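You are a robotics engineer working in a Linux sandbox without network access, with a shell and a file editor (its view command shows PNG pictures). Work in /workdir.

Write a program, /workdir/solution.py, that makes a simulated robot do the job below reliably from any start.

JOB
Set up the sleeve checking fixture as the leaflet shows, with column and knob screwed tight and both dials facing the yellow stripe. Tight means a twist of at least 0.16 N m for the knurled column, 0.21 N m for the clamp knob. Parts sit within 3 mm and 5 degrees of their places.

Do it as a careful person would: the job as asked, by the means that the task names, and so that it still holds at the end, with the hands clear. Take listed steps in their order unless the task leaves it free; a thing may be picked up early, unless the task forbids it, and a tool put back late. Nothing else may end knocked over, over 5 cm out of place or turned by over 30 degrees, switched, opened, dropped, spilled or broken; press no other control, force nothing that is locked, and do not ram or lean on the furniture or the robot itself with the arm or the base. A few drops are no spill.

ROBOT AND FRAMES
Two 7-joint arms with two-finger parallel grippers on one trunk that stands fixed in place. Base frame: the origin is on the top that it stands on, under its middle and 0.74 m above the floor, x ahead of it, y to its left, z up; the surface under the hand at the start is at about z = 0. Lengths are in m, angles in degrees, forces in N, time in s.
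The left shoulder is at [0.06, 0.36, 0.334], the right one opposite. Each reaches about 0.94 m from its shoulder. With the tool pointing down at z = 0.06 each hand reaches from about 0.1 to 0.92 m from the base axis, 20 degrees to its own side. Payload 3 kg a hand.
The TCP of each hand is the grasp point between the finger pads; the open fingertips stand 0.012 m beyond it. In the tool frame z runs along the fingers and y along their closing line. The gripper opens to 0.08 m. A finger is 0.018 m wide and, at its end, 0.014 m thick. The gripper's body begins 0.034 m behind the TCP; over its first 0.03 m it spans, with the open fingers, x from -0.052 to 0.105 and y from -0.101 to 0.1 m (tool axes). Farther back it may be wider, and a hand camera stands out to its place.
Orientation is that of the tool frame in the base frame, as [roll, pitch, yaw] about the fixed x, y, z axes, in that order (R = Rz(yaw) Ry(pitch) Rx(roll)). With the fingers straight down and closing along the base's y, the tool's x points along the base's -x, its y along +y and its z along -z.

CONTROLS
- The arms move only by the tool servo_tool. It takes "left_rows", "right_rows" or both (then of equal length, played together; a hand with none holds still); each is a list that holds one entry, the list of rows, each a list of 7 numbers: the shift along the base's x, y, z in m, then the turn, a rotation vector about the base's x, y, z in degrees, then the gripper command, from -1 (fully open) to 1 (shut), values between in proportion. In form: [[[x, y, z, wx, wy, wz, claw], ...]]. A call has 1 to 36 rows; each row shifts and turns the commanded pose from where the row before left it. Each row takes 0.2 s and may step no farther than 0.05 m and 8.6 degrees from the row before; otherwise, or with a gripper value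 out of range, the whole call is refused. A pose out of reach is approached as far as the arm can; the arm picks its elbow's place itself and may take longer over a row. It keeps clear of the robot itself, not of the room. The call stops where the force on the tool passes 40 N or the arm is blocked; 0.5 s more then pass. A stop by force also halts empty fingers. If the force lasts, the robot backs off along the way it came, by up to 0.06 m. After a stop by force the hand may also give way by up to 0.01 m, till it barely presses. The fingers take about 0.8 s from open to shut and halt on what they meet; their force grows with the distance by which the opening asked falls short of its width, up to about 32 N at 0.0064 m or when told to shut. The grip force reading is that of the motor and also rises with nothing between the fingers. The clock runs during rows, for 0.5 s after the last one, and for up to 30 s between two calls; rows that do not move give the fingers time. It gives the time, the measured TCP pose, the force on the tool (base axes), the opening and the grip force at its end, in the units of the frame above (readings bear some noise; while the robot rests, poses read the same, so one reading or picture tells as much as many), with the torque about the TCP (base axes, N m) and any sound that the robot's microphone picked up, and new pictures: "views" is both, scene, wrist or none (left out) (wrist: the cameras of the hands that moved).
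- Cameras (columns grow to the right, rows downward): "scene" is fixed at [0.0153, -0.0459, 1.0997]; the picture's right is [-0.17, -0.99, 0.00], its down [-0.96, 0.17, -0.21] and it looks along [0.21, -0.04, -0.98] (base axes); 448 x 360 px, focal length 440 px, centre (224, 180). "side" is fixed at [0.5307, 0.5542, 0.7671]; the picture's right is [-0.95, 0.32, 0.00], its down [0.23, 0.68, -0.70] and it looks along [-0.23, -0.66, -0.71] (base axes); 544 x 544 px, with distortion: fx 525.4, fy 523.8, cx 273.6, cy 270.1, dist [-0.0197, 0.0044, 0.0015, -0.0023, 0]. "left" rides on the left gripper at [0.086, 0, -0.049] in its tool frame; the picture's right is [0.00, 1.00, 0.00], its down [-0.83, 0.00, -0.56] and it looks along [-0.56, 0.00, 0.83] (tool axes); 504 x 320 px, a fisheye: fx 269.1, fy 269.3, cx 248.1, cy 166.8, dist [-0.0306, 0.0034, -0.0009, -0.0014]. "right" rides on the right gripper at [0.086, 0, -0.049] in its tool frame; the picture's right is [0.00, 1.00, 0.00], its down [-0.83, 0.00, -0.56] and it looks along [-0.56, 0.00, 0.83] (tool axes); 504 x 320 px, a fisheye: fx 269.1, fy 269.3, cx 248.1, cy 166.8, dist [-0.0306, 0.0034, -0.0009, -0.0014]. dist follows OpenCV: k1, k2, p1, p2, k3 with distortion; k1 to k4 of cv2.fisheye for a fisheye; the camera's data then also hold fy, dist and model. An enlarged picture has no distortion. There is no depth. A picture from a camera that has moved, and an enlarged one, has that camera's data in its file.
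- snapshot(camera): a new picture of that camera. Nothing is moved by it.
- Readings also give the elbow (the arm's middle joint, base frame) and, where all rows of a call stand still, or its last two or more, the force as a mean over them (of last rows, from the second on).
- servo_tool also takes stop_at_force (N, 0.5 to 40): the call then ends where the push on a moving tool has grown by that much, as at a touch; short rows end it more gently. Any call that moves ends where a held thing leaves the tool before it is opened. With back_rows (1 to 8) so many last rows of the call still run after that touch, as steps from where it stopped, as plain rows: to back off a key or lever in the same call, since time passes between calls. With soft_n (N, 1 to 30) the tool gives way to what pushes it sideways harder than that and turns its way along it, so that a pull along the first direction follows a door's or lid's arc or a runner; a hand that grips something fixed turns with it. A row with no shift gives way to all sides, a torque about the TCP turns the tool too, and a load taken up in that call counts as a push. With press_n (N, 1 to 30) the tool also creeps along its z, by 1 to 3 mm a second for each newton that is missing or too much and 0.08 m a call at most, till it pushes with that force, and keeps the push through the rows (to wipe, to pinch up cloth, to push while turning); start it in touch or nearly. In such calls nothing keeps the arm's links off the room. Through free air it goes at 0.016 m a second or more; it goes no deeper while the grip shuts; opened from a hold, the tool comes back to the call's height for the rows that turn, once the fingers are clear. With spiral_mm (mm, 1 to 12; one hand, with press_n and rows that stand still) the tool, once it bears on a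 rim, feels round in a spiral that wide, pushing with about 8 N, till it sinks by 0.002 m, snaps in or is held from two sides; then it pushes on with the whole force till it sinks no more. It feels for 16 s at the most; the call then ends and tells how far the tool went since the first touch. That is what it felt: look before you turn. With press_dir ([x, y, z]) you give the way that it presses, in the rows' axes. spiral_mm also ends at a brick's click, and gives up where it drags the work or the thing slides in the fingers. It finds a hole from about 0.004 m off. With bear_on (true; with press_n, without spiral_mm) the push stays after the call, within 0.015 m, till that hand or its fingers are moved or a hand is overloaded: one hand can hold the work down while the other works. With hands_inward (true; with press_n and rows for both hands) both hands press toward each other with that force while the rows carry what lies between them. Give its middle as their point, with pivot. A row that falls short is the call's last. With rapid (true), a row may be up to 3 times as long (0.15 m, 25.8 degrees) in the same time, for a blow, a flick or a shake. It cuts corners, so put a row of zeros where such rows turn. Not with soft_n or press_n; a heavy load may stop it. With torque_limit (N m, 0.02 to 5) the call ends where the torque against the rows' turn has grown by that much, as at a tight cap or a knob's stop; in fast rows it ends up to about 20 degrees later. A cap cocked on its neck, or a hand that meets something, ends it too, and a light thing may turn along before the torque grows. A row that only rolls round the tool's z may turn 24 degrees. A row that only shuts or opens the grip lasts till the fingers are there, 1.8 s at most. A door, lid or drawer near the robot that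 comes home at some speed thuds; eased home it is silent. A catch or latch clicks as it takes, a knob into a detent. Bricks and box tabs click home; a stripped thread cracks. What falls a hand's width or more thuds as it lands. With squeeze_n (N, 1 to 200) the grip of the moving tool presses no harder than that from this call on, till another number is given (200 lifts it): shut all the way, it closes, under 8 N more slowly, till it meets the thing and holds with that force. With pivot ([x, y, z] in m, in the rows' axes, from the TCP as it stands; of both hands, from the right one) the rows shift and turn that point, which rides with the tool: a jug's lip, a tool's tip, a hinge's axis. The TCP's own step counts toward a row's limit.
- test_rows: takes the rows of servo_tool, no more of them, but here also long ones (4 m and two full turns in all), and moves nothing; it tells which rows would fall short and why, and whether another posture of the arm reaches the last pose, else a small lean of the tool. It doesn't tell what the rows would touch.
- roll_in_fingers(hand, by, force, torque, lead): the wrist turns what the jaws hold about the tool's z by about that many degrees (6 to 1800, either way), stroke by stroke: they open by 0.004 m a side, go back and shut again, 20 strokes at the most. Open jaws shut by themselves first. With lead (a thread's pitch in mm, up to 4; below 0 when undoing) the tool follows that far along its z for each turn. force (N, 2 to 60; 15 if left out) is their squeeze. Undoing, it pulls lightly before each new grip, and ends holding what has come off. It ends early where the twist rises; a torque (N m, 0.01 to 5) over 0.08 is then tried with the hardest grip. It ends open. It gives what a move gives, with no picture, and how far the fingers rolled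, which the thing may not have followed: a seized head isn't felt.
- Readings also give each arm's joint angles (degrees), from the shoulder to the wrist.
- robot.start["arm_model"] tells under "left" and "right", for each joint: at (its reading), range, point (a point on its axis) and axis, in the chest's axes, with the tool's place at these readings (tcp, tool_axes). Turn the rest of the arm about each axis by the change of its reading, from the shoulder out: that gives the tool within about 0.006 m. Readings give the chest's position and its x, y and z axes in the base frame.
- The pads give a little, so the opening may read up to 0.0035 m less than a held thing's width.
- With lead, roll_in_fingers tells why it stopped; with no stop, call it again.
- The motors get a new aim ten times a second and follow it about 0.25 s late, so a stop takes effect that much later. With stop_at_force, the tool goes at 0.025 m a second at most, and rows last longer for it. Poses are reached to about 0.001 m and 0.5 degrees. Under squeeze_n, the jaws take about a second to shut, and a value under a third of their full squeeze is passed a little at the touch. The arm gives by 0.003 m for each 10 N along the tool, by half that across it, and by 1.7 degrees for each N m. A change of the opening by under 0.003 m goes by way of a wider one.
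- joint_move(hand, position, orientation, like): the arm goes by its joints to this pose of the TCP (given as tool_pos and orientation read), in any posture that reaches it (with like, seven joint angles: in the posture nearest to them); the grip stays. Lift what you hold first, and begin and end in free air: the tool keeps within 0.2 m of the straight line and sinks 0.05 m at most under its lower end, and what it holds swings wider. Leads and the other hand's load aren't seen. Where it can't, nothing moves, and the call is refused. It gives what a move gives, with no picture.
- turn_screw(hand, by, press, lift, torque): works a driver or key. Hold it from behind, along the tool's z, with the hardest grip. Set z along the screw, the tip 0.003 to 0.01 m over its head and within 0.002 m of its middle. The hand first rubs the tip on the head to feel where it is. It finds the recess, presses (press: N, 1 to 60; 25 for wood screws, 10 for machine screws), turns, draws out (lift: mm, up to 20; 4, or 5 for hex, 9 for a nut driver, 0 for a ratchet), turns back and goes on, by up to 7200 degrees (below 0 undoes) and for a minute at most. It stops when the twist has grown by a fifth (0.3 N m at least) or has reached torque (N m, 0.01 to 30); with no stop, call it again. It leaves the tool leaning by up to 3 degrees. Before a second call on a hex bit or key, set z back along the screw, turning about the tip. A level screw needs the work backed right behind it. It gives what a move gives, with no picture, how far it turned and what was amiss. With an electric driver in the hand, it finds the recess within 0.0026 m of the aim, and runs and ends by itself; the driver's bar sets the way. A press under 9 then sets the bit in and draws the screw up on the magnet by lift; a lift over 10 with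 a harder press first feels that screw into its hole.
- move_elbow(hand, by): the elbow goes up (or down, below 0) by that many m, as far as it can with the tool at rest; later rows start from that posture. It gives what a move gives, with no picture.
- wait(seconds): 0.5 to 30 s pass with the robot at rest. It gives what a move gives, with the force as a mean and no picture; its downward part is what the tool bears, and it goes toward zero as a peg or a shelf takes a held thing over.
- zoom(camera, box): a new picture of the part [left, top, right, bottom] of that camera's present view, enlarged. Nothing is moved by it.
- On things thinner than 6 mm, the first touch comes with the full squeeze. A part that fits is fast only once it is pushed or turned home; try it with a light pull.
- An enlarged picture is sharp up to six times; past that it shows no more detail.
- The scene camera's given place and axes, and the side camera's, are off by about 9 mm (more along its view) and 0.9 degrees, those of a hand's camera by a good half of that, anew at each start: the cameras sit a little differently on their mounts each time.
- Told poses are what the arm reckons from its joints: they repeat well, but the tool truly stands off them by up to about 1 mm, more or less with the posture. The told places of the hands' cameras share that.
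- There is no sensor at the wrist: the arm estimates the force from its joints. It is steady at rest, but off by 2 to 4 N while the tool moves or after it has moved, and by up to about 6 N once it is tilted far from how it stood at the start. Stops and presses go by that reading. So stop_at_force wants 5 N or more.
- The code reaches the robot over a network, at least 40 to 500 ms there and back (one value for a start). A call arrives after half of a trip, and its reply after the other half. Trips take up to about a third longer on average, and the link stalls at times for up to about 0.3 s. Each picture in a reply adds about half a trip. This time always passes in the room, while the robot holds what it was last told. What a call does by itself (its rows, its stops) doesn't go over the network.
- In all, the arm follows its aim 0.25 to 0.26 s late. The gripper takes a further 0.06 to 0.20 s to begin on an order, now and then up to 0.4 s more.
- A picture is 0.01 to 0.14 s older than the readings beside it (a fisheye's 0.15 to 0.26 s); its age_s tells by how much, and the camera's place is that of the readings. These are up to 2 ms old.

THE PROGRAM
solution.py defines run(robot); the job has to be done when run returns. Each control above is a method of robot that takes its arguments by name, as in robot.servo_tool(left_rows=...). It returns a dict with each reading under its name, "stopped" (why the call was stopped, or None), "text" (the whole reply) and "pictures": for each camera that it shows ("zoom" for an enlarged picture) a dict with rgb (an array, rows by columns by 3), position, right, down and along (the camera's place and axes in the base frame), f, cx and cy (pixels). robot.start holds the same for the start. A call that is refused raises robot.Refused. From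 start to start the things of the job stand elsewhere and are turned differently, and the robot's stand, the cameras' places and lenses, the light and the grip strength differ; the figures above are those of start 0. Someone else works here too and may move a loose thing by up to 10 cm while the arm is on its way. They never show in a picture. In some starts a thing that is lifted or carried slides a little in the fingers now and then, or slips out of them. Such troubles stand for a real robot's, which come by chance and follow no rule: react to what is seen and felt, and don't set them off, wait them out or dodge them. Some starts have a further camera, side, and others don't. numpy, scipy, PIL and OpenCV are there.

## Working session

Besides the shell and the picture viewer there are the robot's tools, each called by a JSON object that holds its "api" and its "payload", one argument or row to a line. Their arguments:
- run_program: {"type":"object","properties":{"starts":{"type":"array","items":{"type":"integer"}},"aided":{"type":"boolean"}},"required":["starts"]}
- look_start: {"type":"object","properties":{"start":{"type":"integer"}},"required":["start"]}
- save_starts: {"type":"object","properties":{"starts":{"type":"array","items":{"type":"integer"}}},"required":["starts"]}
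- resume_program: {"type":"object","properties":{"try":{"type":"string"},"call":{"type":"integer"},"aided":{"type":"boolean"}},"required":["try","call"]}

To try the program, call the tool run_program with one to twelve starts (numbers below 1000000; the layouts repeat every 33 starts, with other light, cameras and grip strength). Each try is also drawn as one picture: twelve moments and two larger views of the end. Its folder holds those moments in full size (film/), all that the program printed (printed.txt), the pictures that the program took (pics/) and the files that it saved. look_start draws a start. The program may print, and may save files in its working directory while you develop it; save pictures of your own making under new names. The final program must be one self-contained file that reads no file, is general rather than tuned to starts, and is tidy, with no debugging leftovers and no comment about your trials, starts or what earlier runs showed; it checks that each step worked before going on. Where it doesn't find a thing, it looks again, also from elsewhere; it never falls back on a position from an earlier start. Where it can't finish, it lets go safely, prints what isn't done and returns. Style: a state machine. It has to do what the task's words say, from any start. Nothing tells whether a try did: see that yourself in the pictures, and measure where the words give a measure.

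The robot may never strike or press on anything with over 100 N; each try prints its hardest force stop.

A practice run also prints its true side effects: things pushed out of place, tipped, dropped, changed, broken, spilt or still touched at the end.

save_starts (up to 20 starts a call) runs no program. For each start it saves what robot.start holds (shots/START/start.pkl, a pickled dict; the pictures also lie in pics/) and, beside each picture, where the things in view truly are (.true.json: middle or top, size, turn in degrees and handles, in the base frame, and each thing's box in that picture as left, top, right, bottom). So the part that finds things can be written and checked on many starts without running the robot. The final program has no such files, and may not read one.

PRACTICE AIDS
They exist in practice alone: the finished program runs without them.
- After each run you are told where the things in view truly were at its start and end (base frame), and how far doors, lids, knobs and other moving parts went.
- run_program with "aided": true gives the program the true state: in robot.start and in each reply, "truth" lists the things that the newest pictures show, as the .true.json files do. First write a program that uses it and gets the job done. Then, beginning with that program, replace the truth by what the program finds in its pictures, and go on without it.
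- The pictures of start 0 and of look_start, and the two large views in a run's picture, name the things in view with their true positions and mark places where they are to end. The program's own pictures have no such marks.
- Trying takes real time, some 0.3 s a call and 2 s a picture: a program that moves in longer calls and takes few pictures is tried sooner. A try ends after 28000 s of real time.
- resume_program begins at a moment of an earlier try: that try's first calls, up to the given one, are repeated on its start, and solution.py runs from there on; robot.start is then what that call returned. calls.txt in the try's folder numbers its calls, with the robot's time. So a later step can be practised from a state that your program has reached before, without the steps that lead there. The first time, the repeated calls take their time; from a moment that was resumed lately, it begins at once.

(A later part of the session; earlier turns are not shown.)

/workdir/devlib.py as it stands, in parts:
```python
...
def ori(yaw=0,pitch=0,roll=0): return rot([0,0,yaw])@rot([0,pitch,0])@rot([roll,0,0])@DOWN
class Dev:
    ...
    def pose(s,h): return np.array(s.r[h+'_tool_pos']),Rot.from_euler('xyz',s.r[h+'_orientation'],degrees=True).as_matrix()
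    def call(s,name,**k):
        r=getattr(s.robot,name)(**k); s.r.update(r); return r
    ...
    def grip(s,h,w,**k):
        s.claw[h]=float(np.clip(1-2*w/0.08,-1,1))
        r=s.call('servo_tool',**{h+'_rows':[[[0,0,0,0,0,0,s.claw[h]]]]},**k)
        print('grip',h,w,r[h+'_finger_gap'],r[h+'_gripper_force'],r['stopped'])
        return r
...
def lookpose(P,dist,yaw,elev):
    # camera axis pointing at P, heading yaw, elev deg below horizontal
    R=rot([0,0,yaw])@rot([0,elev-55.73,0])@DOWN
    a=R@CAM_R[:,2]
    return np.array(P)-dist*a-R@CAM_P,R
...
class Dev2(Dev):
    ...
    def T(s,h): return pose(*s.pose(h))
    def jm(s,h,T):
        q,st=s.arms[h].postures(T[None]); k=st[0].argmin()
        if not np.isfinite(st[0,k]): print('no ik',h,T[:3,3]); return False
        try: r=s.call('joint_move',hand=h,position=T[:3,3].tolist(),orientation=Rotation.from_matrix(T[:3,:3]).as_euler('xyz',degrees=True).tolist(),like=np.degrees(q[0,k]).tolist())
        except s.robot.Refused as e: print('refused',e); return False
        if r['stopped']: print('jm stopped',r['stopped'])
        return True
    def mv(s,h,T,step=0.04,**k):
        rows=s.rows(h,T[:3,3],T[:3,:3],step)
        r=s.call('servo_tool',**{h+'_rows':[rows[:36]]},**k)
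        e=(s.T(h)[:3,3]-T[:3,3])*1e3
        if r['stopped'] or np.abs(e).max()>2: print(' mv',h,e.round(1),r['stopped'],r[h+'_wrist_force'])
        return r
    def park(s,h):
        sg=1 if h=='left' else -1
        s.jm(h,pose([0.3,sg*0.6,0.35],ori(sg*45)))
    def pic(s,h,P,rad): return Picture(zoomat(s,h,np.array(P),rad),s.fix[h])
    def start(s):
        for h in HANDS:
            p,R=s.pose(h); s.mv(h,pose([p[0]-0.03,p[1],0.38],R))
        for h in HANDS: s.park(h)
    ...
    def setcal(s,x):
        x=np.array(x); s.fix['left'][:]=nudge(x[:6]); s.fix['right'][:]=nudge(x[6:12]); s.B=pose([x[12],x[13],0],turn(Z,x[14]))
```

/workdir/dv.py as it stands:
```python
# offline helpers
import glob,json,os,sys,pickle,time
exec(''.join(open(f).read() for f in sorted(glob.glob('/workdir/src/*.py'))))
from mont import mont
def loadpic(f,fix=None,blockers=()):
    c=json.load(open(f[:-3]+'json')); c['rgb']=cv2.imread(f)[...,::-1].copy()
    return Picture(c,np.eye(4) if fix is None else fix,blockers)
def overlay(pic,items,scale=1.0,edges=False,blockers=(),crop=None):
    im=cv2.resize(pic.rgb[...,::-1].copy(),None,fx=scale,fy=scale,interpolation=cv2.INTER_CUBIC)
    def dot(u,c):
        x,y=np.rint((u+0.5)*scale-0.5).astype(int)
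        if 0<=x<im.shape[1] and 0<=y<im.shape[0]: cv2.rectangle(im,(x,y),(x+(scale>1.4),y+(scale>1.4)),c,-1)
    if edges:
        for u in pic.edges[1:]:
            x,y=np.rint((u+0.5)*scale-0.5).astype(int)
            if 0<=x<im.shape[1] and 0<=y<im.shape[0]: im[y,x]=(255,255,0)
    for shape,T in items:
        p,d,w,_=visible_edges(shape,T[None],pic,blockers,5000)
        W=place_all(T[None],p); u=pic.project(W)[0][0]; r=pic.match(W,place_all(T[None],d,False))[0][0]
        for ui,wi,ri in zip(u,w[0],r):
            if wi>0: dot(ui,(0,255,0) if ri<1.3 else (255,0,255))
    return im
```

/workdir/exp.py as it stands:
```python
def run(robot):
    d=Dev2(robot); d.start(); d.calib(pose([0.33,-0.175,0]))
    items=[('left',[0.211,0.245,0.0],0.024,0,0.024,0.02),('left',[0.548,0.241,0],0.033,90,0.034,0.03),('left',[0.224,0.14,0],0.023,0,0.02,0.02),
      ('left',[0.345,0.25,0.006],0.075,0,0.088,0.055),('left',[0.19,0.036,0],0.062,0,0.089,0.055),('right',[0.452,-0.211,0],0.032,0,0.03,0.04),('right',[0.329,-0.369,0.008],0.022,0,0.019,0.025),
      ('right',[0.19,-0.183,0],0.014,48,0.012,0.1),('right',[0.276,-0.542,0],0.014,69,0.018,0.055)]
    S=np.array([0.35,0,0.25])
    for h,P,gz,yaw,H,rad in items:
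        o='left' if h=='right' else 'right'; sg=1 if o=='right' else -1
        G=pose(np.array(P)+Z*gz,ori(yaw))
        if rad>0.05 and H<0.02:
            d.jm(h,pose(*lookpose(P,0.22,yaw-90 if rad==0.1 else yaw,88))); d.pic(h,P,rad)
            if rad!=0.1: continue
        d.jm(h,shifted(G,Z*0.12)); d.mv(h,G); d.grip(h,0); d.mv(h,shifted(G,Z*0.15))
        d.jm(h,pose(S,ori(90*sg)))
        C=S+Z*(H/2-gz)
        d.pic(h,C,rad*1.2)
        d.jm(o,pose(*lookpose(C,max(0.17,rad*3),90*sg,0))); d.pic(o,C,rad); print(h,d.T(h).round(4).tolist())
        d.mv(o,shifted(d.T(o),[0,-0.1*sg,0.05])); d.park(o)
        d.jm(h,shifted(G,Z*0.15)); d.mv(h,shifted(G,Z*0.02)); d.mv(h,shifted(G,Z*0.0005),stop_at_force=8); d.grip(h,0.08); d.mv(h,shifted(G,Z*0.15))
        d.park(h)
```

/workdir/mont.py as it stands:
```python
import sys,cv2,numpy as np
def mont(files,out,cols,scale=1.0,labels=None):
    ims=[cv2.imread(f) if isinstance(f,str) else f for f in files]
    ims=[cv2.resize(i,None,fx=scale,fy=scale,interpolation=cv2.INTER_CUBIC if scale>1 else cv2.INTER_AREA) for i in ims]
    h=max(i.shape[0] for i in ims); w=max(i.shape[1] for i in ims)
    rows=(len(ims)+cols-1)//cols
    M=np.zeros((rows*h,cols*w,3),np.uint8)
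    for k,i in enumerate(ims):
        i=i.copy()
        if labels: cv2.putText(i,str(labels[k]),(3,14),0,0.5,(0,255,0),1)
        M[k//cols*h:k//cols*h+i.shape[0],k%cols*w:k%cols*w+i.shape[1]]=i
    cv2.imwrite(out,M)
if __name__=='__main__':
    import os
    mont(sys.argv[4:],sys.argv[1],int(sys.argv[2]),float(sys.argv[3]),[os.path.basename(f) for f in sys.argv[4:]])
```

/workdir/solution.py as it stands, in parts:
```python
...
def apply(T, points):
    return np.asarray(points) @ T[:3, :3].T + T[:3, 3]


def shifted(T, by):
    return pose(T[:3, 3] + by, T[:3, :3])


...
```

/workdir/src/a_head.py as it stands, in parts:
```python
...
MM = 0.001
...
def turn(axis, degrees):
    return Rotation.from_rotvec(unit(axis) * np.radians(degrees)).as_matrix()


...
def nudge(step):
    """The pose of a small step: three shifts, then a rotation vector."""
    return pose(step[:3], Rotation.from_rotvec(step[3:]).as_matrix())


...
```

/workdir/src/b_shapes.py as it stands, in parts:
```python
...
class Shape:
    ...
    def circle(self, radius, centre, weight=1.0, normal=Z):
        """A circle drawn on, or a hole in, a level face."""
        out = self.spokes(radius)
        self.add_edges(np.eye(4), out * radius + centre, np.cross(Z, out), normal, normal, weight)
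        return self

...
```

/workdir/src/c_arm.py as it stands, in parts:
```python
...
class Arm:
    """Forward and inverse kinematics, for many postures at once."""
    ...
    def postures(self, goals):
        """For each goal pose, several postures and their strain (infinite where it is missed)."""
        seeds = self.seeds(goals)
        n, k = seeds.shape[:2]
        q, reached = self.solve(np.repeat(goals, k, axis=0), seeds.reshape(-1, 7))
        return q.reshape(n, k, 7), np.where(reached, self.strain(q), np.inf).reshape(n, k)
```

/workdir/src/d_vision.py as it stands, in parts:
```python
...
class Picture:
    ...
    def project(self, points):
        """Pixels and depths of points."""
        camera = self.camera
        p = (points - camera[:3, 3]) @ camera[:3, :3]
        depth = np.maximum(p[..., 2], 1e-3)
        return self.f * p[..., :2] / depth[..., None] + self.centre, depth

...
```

```bash
cd /workdir; R=$(ls -d runs/*|tail -1); grep -v '^left \[\[\|^right \[\[' $R/printed.txt | head -30; python3 mont.py tmp/a.png 5 0.75 $(ls $R/pics/*zoom.png | tail -n +9)
```

```text
cal left 0.28
cal left 0.24
cal left 0.25
cal left 0.26
cal right 0.24
no ik right [ 0.33112427 -0.20487503  0.11793927]
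cal right 0.23
cal right 0.24
cal right 0.22
CAL [-0.00714, 0.01222, 0.00884, 0.06786, 0.01866, -0.02623, 0.00193, 0.01525, 0.00912, 0.05578, -0.0311, -0.03671, 0.33815, -0.18886, 2.17895] [[-3.3, -4.2, 2.1], [1.4, 0.4, -0.1], [-2.2, -2.2, 4.1], [2.9, 8.2, -4.4], [-1.7, -1.8, 2.2], [-1.7, -1.2, 1.4], [1.7, -1.5, 2.2], [3.0, 2.2, -4.0]]
no ik left [0.211 0.245 0.144]
 mv left [ 56.5 219.  201.6] None [0.6, 0.7, -1.2]
grip left 0 0.0 24.3 None
 mv left [ 56.8 217.8  51.3] None [0.5, 0.6, -0.9]
refused it found no way there; nothing moved
Traceback (most recent call last):
  File "solution.py", line 605, in run
    d.pic(h,C,rad*1.2)
    ~~~~~^^^^^^^^^^^^^
  File "solution.py", line 564, in pic
    def pic(s,h,P,rad): return Picture(zoomat(s,h,np.array(P),rad),s.fix[h])
                                       ~~~~~~^^^^^^^^^^^^^^^^^^^^^
  File "solution.py", line 530, in zoomat
    return d.robot.zoom(camera=h,box=box)['pictures']['zoom']
           ~~~~~~~~~~~~^^^^^^^^^^^^^^^^^^
  File "/workdir/mont.py", line 15, in <module>
    mont(sys.argv[4:],sys.argv[1],int(sys.argv[2]),float(sys.argv[3]),[os.path.basename(f) for f in sys.argv[4:]])
    ~~~~^^^^^^^^^^^^^^^^^^^^^^^^^^^^^^^^^^^^^^^^^^^^^^^^^^^^^^^^^^^^^^^^^^^^^^^^^^^^^^^^^^^^^^^^^^^^^^^^^^^^^^^^^^
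  File "/workdir/mont.py", line 5, in mont
    h=max(i.shape[0] for i in ims); w=max(i.shape[1] for i in ims)
ValueError: max() iterable argument is empty
```

View /workdir/tmp/a.png

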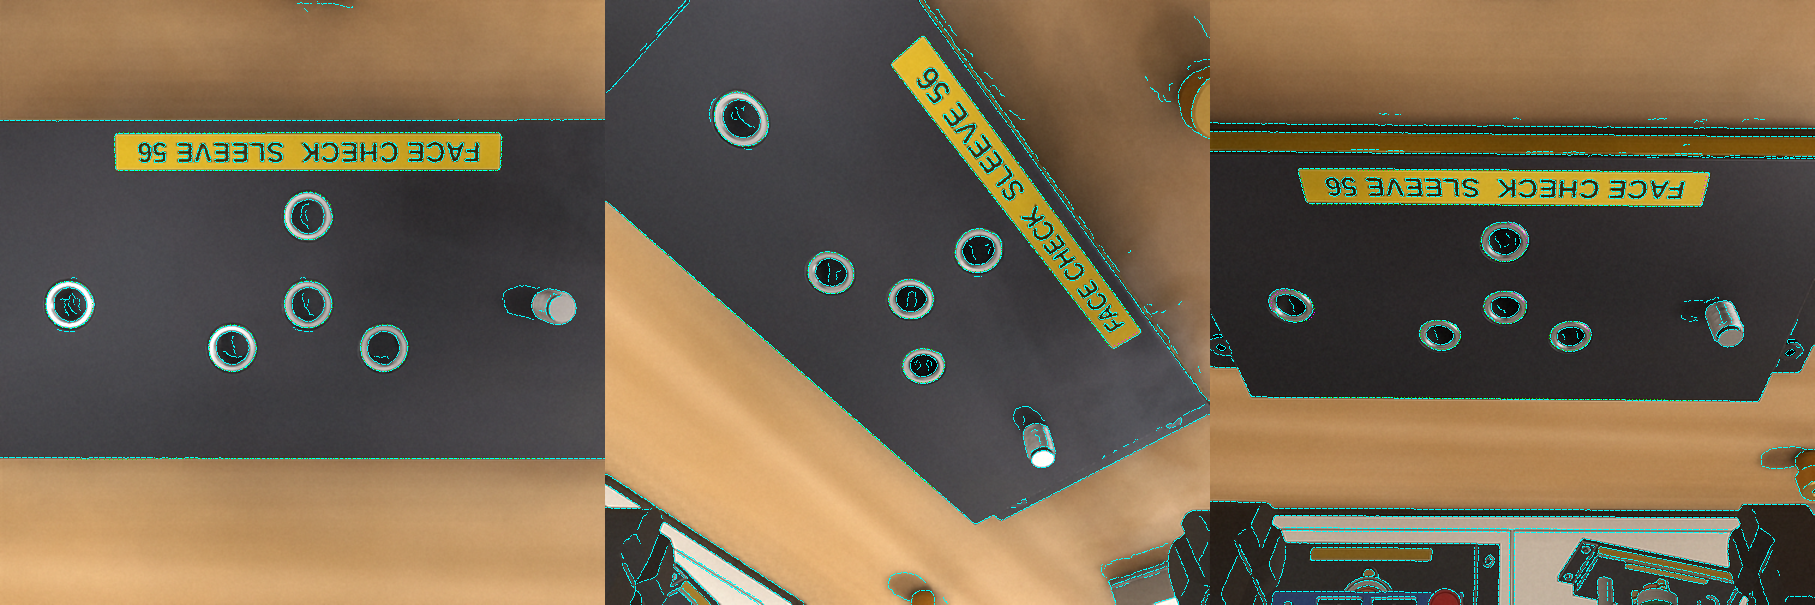

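```bash
cd /workdir; R=$(ls -d runs/*|tail -1); python3 mont.py tmp/a.png 4 0.6 $(ls $R/pics/*zoom.png | head -4); cat > t2.py <<'E'
from dv import *
s=pickle.load(open('shots/0/start.pkl','rb'))
A=Arm(s['arm_model']['left'],np.array(s['chest position']))
DOWN=np.diag([-1.,1,-1])
for z in (0.02,0.12,0.25):
  for r in (0.1,0.14,0.18,0.2,0.22,0.24,0.27,0.8,0.84,0.88):
    G=np.array([pose([0.06+r,0.36,z],turn(Z,y)@DOWN) for y in (0,90,180,-90)])
    q,st=A.postures(G); print(z,r,st.min(1).round(1),np.degrees(q[0,st[0].argmin()]).round())
E
python3 t2.py
```

```text
0.02 0.1 [inf inf inf inf] [159. -10. 159. 169. 159.   7. 114.]
0.02 0.14 [inf inf inf inf] [159. -12. 159. 169. 159.   4. 114.]
0.02 0.18 [2.6 2.6 2.6 2.6] [  24.   17.   -5.  165.  141.    2. -123.]
0.02 0.2 [2.3 2.3 2.3 2.3] [  35.   17.  -12.  166.  125.    4. -102.]
0.02 0.22 [1.9 2.  2.  1.9] [ 29.  17.  -8. 164. 118.   3. -96.]
0.02 0.24 [inf 1.7 1.7 inf] [-37.  26.  51. 169.  72. -21. -60.]
0.02 0.27 [inf 1.4 1.4 inf] [ 12.  17. -25. 169. -56.  -9.  43.]
0.02 0.8 [0.5 0.5 0.5 0.5] [-0. 83.  0. 28. -0. 69.  0.]
0.02 0.84 [inf inf inf inf] [ 0. 75. -0. 43.  0. 60. -0.]
0.02 0.88 [inf inf inf inf] [ 0. 73. -0. 46.  0. 56. -0.]
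0.12 0.1 [inf inf inf inf] [ -3. -94.  -1. 169.   0.  97.  -2.]
0.12 0.14 [inf inf inf inf] [  8. -94.  55. 169.  50.  87.  -9.]
0.12 0.18 [inf inf inf inf] [ 16. -94. -88. 169. -86.  93.  29.]
0.12 0.2 [inf inf inf inf] [ 97. -94. -24. 169. -53. 131.  80.]
0.12 0.22 [inf inf inf inf] [-37. -84.  88. 169.  88.  84. -41.]
0.12 0.24 [inf inf inf inf] [-49. -75.  86. 169.  85.  75. -47.]
0.12 0.27 [inf inf inf inf] [-53. -43.  75. 169.  69.  45. -44.]
0.12 0.8 [0. 0. 0. 0.] [ 0. 67. -0. 43.  0. 70. -0.]
0.12 0.84 [inf inf inf inf] [ 0. 65.  0. 47. -0. 65. -0.]
0.12 0.88 [inf inf inf inf] [ 0. 68. -1. 42.  1. 67. -0.]
0.25 0.1 [inf inf inf inf] [  0. -94.  -0. 169.  -0. 103.   0.]
0.25 0.14 [inf inf inf inf] [  0. -94.  -0. 169.  -0.  95.   0.]
0.25 0.18 [inf inf inf inf] [-34. -94.  41. 169.  41.  96. -34.]
0.25 0.2 [inf inf inf inf] [-44. -94.  49. 169.  49.  97. -42.]
0.25 0.22 [inf inf inf inf] [-52. -94.  54. 169.  54.  98. -47.]
0.25 0.24 [inf inf inf inf] [-50. -83.  53. 169.  52.  88. -43.]
0.25 0.27 [inf inf inf inf] [-16. -50.  19. 169.  17.  58. -13.]
0.25 0.8 [inf inf inf inf] [ 0. 66. -0. 27.  0. 87. -0.]
0.25 0.84 [inf inf inf inf] [ 0. 56. -0. 46.  0. 76. -0.]
0.25 0.88 [inf inf inf inf] [ 0. 62. -1. 35.  1. 80. -0.]
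```

View /workdir/tmp/a.png

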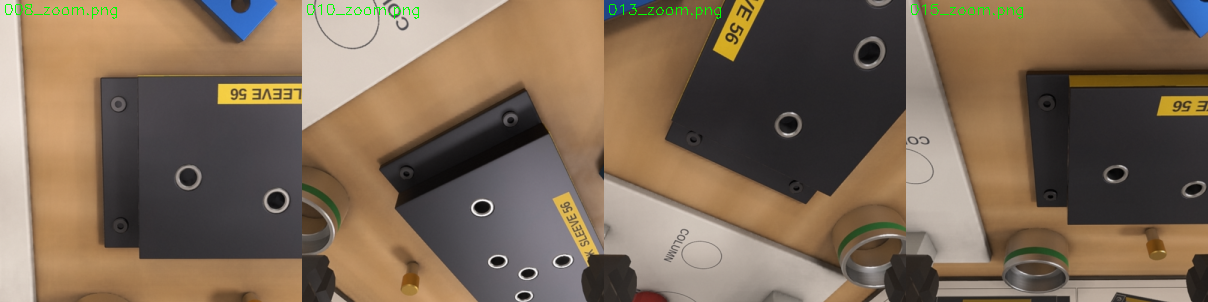

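```bash
cd /workdir
python3 - <<'E'
s=open('exp.py').read()
s=s.replace("0.33,-0.175,0","0.335,-0.09,0").replace("('left',[0.211,0.245,0.0]","('left',[0.469,0.064,0.0]").replace("('left',[0.224,0.14,0]","('left',[0.241,-0.05,0]")
s=s.replace("('right',[0.329,-0.369,0.008],0.022,0","('left',[0.329,-0.369,0.008],0.022,-60").replace("('right',[0.19,-0.183,0],0.014,48","('left',[0.19,-0.183,0],0.014,-132+180").replace("[0.452,-0.211,0],0.032,0","[0.452,-0.211,0],0.032,20")
s=s.replace("S=np.array([0.35,0,0.25])","S=np.array([0.33,0,0.2])").replace("ori(90*sg)))","ori(-90*sg)))").replace("[0.548,0.241,0],0.033,90","[0.548,0.241,0],0.033,0")
s=s.replace("d.jm(o,pose(*lookpose(C,max(0.17,rad*3),90*sg,0))); d.pic(o,C,rad);","d.mv(h,pose(S,ori(-60*sg if rad!=0.1 else 0)));d.mv(h,pose(S,ori(-90*sg if rad!=0.1 else 0)))\n        if not d.jm(o,pose(*lookpose(C,max(0.2,rad*3),90*sg,0))): raise SystemExit\n        d.pic(o,C,rad);")
open('exp.py','w').write(s)
E
cat src/*.py devlib.py exp.py > solution.py
```

```text
(no output)
```

{"api": "run_program", "payload": {
  "starts": [12]
}}

```text
start 12: the program crashed; ended at 299 s after 149 calls; force stops 0; side effects: fixture master is still touched; picture: runs/010_start12/film.png
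truly, at the start (base frame, m): rest button middle [0.469, 0.064, 0.012], turned 95.0 degrees; rest button middle [0.211, 0.245, 0.012], turned -78.0 degrees; rest button middle [0.429, -0.112, 0.012], turned -157.0 degrees; centring spigot middle [0.548, 0.241, 0.017], turned 67.0 degrees; guide pillar middle [0.345, 0.25, 0.05], turned -90.0 degrees; master sleeve middle [0.452, -0.211, 0.015], turned 156.0 degrees; gauge bridge middle [0.19, -0.183, 0.006], turned -132.0 degrees; thick washer middle [0.473, -0.442, 0.009], turned -53.0 degrees; stem bush middle [0.224, 0.14, 0.01], turned -88.0 degrees; dial gauge middle [0.412, -0.465, 0.024], turned -97.0 degrees; stem bush middle [0.241, -0.05, 0.01], turned -32.0 degrees; dial gauge middle [0.276, -0.542, 0.009], turned -21.0 degrees; knurled column middle [0.19, 0.036, 0.045], turned 1.0 degrees; clamp knob middle [0.329, -0.369, 0.018], turned 135.0 degrees; fixture leaflet middle [0.602, -0.133, 0.133], turned -90.0 degrees; pin block middle [0.34, 0.2, 0.01], turned -90.0 degrees
truly, at the end (base frame, m): rest button middle [0.468, 0.063, 0.012], turned 96.0 degrees; rest button middle [0.211, 0.245, 0.012], turned -78.0 degrees; rest button middle [0.429, -0.112, 0.012], turned -157.0 degrees; centring spigot middle [0.548, 0.241, 0.017], turned 67.0 degrees; guide pillar middle [0.344, 0.249, 0.05], turned -90.0 degrees; master sleeve middle [0.302, -0.6, 0.333], turned 91.0 degrees; gauge bridge middle [0.19, -0.183, 0.006], turned -132.0 degrees; thick washer middle [0.473, -0.442, 0.009], turned -53.0 degrees; stem bush middle [0.224, 0.14, 0.01], turned -88.0 degrees; dial gauge middle [0.412, -0.465, 0.024], turned -97.0 degrees; stem bush middle [0.242, -0.05, 0.01], turned -32.0 degrees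; dial gauge middle [0.276, -0.542, 0.009], turned -21.0 degrees; knurled column middle [0.191, 0.035, 0.045], turned 1.0 degrees; clamp knob middle [0.328, -0.369, 0.018], turned 133.0 degrees; gauge parts board middle [0.345, -0.375, 0.024], turned -90.0 degrees
ool got [1.1, 0.0, -0.1]
grip left 0.08 0.0799 0.0 None
grip left 0 0.0363 32.2 None
left [[-0.0017, 1.0, -0.0035, 0.3299], [1.0, 0.0017, -0.0035, 0.0002], [-0.0035, -0.0035, -1.0, 0.1995], [0.0, 0.0, 0.0, 1.0]]
grip left 0.08 0.0799 0.0 None
grip left 0 0.0191 32.0 None
left [[-0.0052, 1.0, 0.0, 0.3295], [1.0, 0.0052, -0.0035, 0.0004], [-0.0035, -0.0, -1.0, 0.1996], [0.0, 0.0, 0.0, 1.0]]
grip left 0.08 0.0799 0.1 None
no ik left [0.345 0.25  0.201]
grip left 0 0.0191 32.1 None
left [[-0.007, 1.0, -0.0035, 0.3302], [1.0, 0.007, -0.0, -0.0001], [-0.0, -0.0035, -1.0, 0.2], [0.0, 0.0, 0.0, 1.0]]
grip left 0.08 0.0799 0.0 None
grip left 0 0.0254 32.1 None
left [[-0.0035, 1.0, 0.0035, 0.3303], [1.0, 0.0035, 0.0018, -0.0001], [0.0017, 0.0035, -1.0, 0.2004], [0.0, 0.0, 0.0, 1.0]]
grip left 0.08 0.0799 0.0 None
grip right 0 0.0558 31.6 None
 mv right [ 0.3  0.3 -0.1] stopped in row 4 (right hand): the held thing left the tool; the commanded pose is now the measured one [-1.2, 0.6, 0.5]
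right [[-0.0017, -1.0, -0.0017, 0.3297], [-1.0, 0.0017, 0.0035, 0.0002], [-0.0035, 0.0017, -1.0, 0.1995], [0.0, 0.0, 0.0, 1.0]]
grip right 0.08 0.0221 0.0 None
refused it found no way there; nothing moved
grip left 0 0.0317 31.7 None
left [[-0.0105, 0.9999, 0.0017, 0.3294], [0.9999, 0.0105, 0.0053, -0.0004], [0.0052, 0.0017, -1.0, 0.2003], [0.0, 0.0, 0.0, 1.0]]
refused it found no way there; nothing moved
grip left 0.08 0.0799 0.2 None
refused it found no way there; nothing moved
Traceback (most recent call last):
  File "solution.py", line 600, in run
    d.jm(h,pose(*lookpose(P,0.22,yaw-90 if rad==0.1 else yaw,88))); d.pic(h,P,rad)
                                                                    ~~~~~^^^^^^^^^
  File "solution.py", line 564, in pic
    def pic(s,h,P,rad): return Picture(zoomat(s,h,np.array(P),rad),s.fix[h])
                                       ~~~~~~^^^^^^^^^^^^^^^^^^^^^
  File "solution.py", line 530, in zoomat
    return d.robot.zoom(camera=h,box=box)['pictures']['zoom']
           ~~~~~~~~~~~~^^^^^^^^^^^^^^^^^^
Refused: -94 is not a number from 0 to 320
```

```bash
cd /workdir; R=$(ls -d runs/*|tail -1); grep  '^cal\|CAL' $R/printed.txt | head -30; rm tmp/a.png; python3 mont.py tmp/a.png 5 0.75 $(ls $R/pics/*zoom.png | tail -n +9)
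```

```text
cal left 0.9
cal left 0.89
cal left 0.88
cal left 0.84
cal right 0.9
cal right 0.89
cal right 0.88
cal right 0.85
CAL [-0.00055, 0.00137, 0.00872, 0.01163, -0.00088, 0.00475, -0.00461, 0.00354, 0.00679, 0.00027, -0.00628, -0.00309, 0.34067, -0.07971, 0.01438] [[-0.1, -0.2, -0.0], [0.1, -0.4, -0.1], [0.8, 0.2, -0.1], [0.1, -0.3, 0.3], [-0.4, 0.5, -0.2], [-0.1, 0.4, 0.1], [-0.7, -0.1, 0.4], [0.2, -0.1, -0.2]]
```

View /workdir/tmp/a.png

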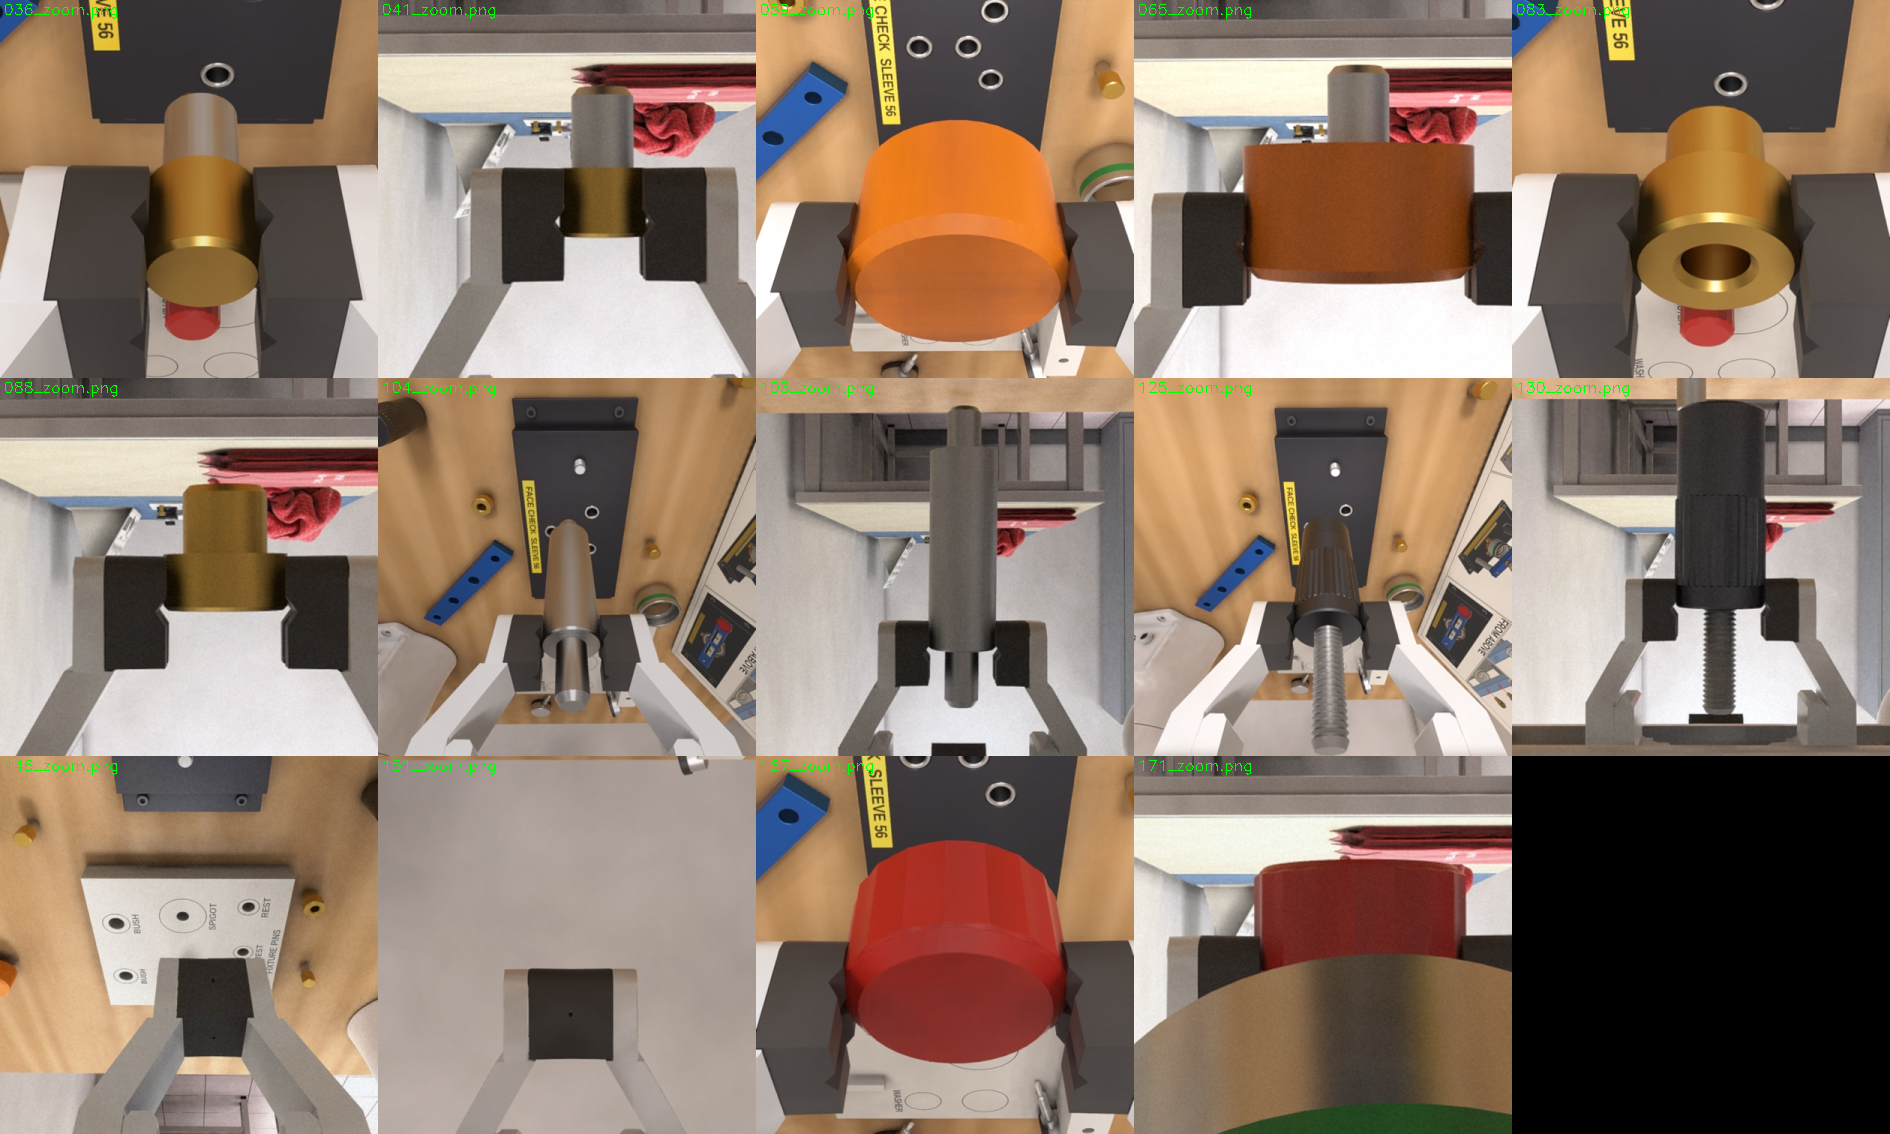

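```bash
cd /workdir
cat > t3.py <<'E'
from dv import *
x=np.array([-0.00055, 0.00137, 0.00872, 0.01163, -0.00088, 0.00475, -0.00461, 0.00354, 0.00679, 0.00027, -0.00628, -0.00309])
ims=[]
for n,(w,lo,hi,S) in zip(['041','065','088','108','130'],[(14,-28,14,14),(22,-38,8,13),(14,-28,14,14),(18,-82,28,9),(18,-70,40,9)]):
    p=loadpic(f'runs/010_start12/pics/{n}_zoom.png',nudge(x[6:]))
    xs=np.arange(-w*S,w*S)/S; zs=hi-np.arange((hi-lo)*S)/S
    A,B=np.meshgrid(xs,zs); P=np.stack([0.33+A*MM,0*A,0.2+B*MM],-1)
    u=p.project(P)[0].astype(np.float32); im=cv2.remap(p.rgb[...,::-1],u[...,0],u[...,1],cv2.INTER_CUBIC)
    im=(255*(im/255.)**0.6).astype(np.uint8)
    for z in range(lo,hi):
        if z%2==0:
            y=int((hi-z)*S); 
            for a in range(-w,w,2): cv2.circle(im,(int((a+w)*S),y),1,(0,255,255) if (a%10==0 or z%10==0) else (255,255,0),-1)
            if z%10==0: cv2.putText(im,str(z),(0,y),0,0.45,(255,0,0),1)
    ims.append(im)
H=max(i.shape[0] for i in ims)
cv2.imwrite('tmp/a.png',np.hstack([np.pad(i,((0,H-i.shape[0]),(0,0),(0,0))) for i in ims])[:, :2100])
E
python3 t3.py
```

```text
(no output)
```

View /workdir/tmp/a.png

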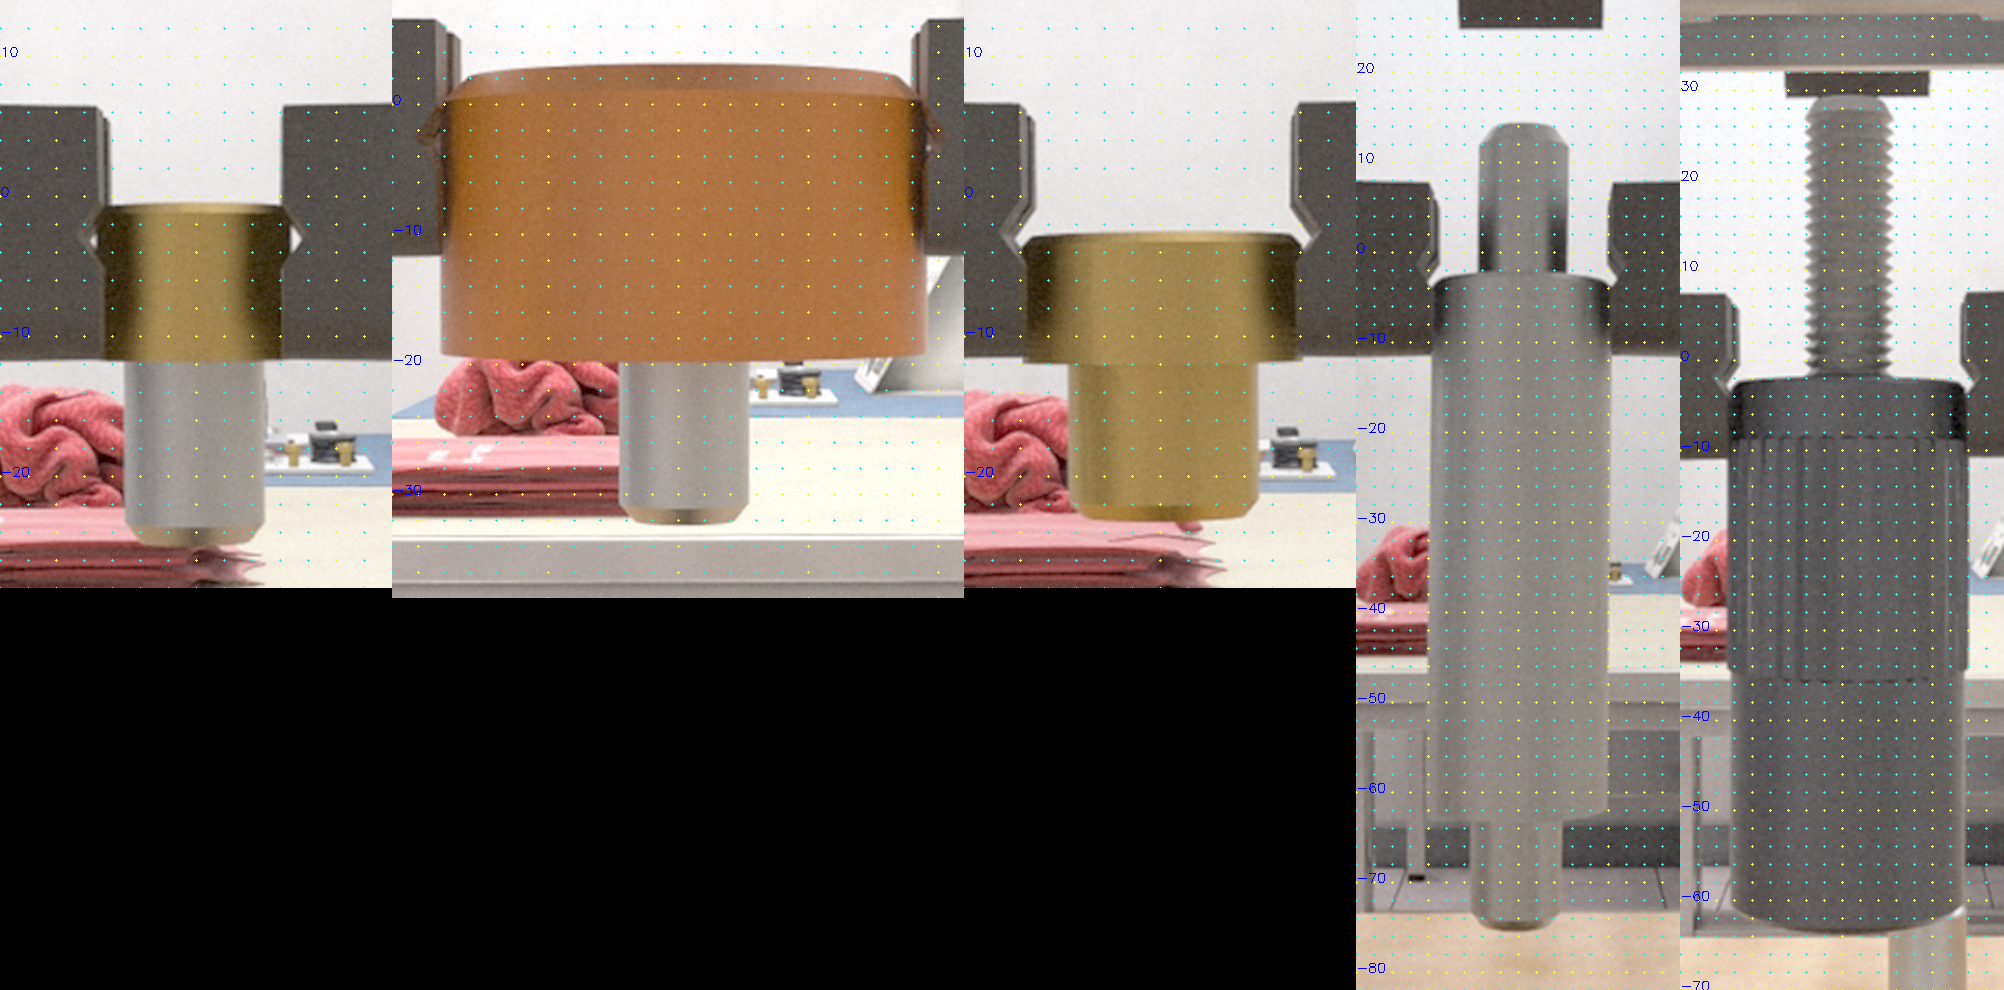

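```bash
cd /workdir
cat >> devlib.py <<'E'
CAL12=[-0.00055, 0.00137, 0.00872, 0.01163, -0.00088, 0.00475, -0.00461, 0.00354, 0.00679, 0.00027, -0.00628, -0.00309, 0.34067, -0.07971, 0.01438]
def brief(r,h):
    keep=[l for l in r['text'].split('\n') if not any(l.startswith(k) for k in ('left_','right_','chest','time_s','left joints','right joints'))]
    print('   t',r['time_s'],r[h+'_tool_pos'],r[h+'_orientation'],'F',r[h+'_wrist_force'],'M',r[h+'_wrist_torque'],'gap',r[h+'_finger_gap'],r[h+'_gripper_force'],' | '.join(keep))
def still(d,h,n=1,**k):
    r=d.call('servo_tool',**{h+'_rows':[[[0,0,0,0,0,0,d.claw[h]]]*n]},**k); brief(r,h); return r
def pick(d,h,P,gz,yaw,w):
    G=pose(np.array(P)+Z*gz,ori(yaw))
    assert d.jm(h,shifted(G,Z*0.08)); d.grip(h,w); d.mv(h,G); d.grip(h,0); d.mv(h,shifted(G,Z*0.12)); return G
E
cat > exp.py <<'E'
def run(robot):
    d=Dev2(robot); d.start(); d.setcal(CAL12); B=d.B
    for h,P,dist,yaw,el,rad in [('right',[0.452,-0.211,0.015],0.2,20,80,0.04),('right',[0.452,-0.211,0.015],0.2,20,50,0.04),('right',[0.473,-0.442,0.009],0.18,0,80,0.025),('right',[0.276,-0.542,0.009],0.25,0,88,0.06),('right',[0.412,-0.465,0.02],0.22,0,80,0.06),('right',[0.412,-0.465,0.02],0.22,0,50,0.06),('left',[0.19,-0.183,0.006],0.22,-42,88,0.1)]:
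        if h=='left': d.park('right')
        if d.jm(h,pose(*lookpose(P,dist,yaw,el))): d.pic(h,P,rad)
    h='left'
    G=pick(d,h,[0.469,0.064,0],0.027,0,0.04)
    H=apply(B,[-0.028,0,0.022]); top=pose(H+Z*(0.027+0.003),ori(0))
    d.jm(h,shifted(top,Z*0.06)); d.mv(h,top); d.pic(h,H+Z*0.01,0.04)
    for off in (0,1,2,-1,-2):
        print('plain',off); d.mv(h,shifted(top,X*off*MM)); brief(d.mv(h,shifted(top,X*off*MM-Z*0.018),stop_at_force=8),h); d.mv(h,shifted(d.T(h),Z*(top[2,3]-d.T(h)[2,3])))
    for off in (3,0):
        print('spiral',off); d.mv(h,shifted(top,Y*off*MM)); still(d,h,press_n=10,spiral_mm=4)
        if off: d.mv(h,shifted(d.T(h),Z*(top[2,3]-d.T(h)[2,3])))
    d.grip(h,0.03); d.mv(h,shifted(top,Z*0.1))
    G=pick(d,h,[0.19,0.036,0],0.056,0,0.05)
    H=apply(B,[0,0.076,0.022]); top=pose(H+Z*(0.056+0.018),ori(0))
    d.jm(h,shifted(top,Z*0.05)); d.mv(h,top); d.pic(h,H+Z*0.02,0.05)
    print('column'); brief(d.mv(h,shifted(top,-Z*0.02),stop_at_force=6),h)
    still(d,h,press_n=6,spiral_mm=3)
    for k in range(5):
        r=d.call('roll_in_fingers',hand=h,by=1800,force=15,torque=0.22,lead=1.5); brief(r,h)
        d.pic(h,H+Z*0.02,0.05)
    d.mv(h,shifted(top,Z*0.1))
E
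cat src/*.py devlib.py exp.py > solution.py
```

```text
(no output)
```

{"api": "run_program", "payload": {
  "starts": [12]
}}

```text
start 12: the program ran to its end; ended at 235 s after 67 calls; force stops 1, the hardest at 40 N; side effects: fixture column is still touched; picture: runs/011_start12/film.png
truly, at the start (base frame, m): rest button middle [0.469, 0.064, 0.012], turned 95.0 degrees; rest button middle [0.211, 0.245, 0.012], turned -78.0 degrees; rest button middle [0.429, -0.112, 0.012], turned -157.0 degrees; centring spigot middle [0.548, 0.241, 0.017], turned 67.0 degrees; guide pillar middle [0.345, 0.25, 0.05], turned -90.0 degrees; master sleeve middle [0.452, -0.211, 0.015], turned 156.0 degrees; gauge bridge middle [0.19, -0.183, 0.006], turned -132.0 degrees; thick washer middle [0.473, -0.442, 0.009], turned -53.0 degrees; stem bush middle [0.224, 0.14, 0.01], turned -88.0 degrees; dial gauge middle [0.412, -0.465, 0.024], turned -97.0 degrees; stem bush middle [0.241, -0.05, 0.01], turned -32.0 degrees; dial gauge middle [0.276, -0.542, 0.009], turned -21.0 degrees; knurled column middle [0.19, 0.036, 0.045], turned 1.0 degrees; clamp knob middle [0.329, -0.369, 0.018], turned 135.0 degrees; fixture leaflet middle [0.602, -0.133, 0.133], turned -90.0 degrees; pin block middle [0.34, 0.2, 0.01], turned -90.0 degrees
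truly, at the end (base frame, m): rest button middle [0.312, -0.08, 0.021], turned 98.0 degrees; rest button middle [0.211, 0.245, 0.012], turned -78.0 degrees; rest button middle [0.429, -0.112, 0.012], turned -157.0 degrees; centring spigot middle [0.548, 0.241, 0.017], turned 67.0 degrees; guide pillar middle [0.345, 0.25, 0.05], turned -90.0 degrees; master sleeve middle [0.452, -0.211, 0.015], turned 156.0 degrees; gauge bridge middle [0.19, -0.183, 0.006], turned -132.0 degrees; thick washer middle [0.473, -0.442, 0.009], turned -53.0 degrees; stem bush middle [0.224, 0.14, 0.01], turned -88.0 degrees; dial gauge middle [0.412, -0.465, 0.024], turned -97.0 degrees; stem bush middle [0.241, -0.05, 0.01], turned -32.0 degrees; dial gauge middle [0.276, -0.542, 0.009], turned -21.0 degrees; knurled column middle [0.34, -0.004, 0.067], turned 2.0 degrees; clamp knob middle [0.329, -0.369, 0.018], turned 135.0 degrees; pin block middle [0.34, 0.2, 0.01], turned -90.0 degrees; fixture leaflet middle [0.602, -0.133, 0.133], turned -90.0 degrees
ears again, or is held from two sides; the commanded pose is now the measured one
spiral 0
   t 66.3 [0.3122, -0.0794, 0.035] [-179.3, 0.5, -179.9] F [0.0, -1.4, -1.9] M [-0.06, -0.11, -0.06] gap 0.0129 31.7 the left tool went since the first touch: [-0.0004, 0.0007, -0.0001] | stopped in row 1 (left hand): it sank and bears again, or is held from two sides; the commanded pose is now the measured one
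grip left 0.03 0.03 0.0 None
grip left 0.05 0.0498 0.0 None
grip left 0 0.0257 31.6 None
column
 mv left [-0.5  0.   8.2] stopped in row 1 (left hand): the force on the tool changed by as much as was asked; the commanded pose now lies on the row's line, as far along as the tool got [-0.8, -1.6, -4.0]
   t 80.2 [0.3402, -0.0037, 0.0842] [180.0, 0.1, -180.0] F [-0.8, -1.6, -4.0] M [0.31, -0.11, 0.03] gap 0.0257 31.9 stopped in row 1 (left hand): the force on the tool changed by as much as was asked; the commanded pose now lies on the row's line, as far along as the tool got
   t 84.0 [0.3402, -0.0037, 0.0842] [-179.9, 0.2, -180.0] F [0.6, -2.1, -4.7] M [0.18, -0.1, 0.03] gap 0.0257 32.3 the left tool went since the first touch: [0.0, 0.0, 0.0] | stopped in row 1 (left hand): it sank and bears again, or is held from two sides; the commanded pose is now the measured one
   t 149.9 [0.3396, -0.0031, 0.0805] [-179.8, -0.4, -100.8] F [-0.1, -0.2, -1.0] M [-0.03, -0.11, 0.07] gap 0.0409 0.1 fingers rolled: 1180.0 | strokes: 7
   t 187.9 [0.3397, -0.0037, 0.0806] [-179.9, -0.2, 16.0] F [0.3, -1.1, -1.3] M [0.2, -0.05, 0.04] gap 0.0403 0.1 fingers rolled: 275.0 | strokes: 4 | stopped: the twist at the wrist rose to the torque asked for
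   t 204.8 [0.3399, -0.0036, 0.0805] [-179.9, -0.6, 16.0] F [0.1, -1.9, 0.0] M [0.21, -0.16, -0.06] gap 0.0393 0.0 fingers rolled: 58.0 | strokes: 2 | stopped: the twist at the wrist rose to the torque asked for
   t 219.3 [0.3404, -0.004, 0.0806] [-180.0, -0.8, -10.8] F [-0.4, 0.3, -1.1] M [-0.01, -0.19, -0.03] gap 0.0396 0.1 fingers rolled: 23.0 | strokes: 2 | stopped: the twist at the wrist rose to the torque asked for
   t 233.4 [0.3404, -0.0042, 0.0807] [-179.9, -0.7, -33.5] F [-0.2, -0.6, -0.5] M [0.0, -0.17, -0.01] gap 0.0406 0.1 fingers rolled: 22.0 | strokes: 2 | stopped: the twist at the wrist rose to the torque asked for
 mv left [  -0.2   -0.4 -100.2] stopped in row 4 (left hand): the force on the tool passed its limit at 40 N (the readings are from after the stop); the commanded pose is now the measured one [-0.3, 0.5, 13.2]
```

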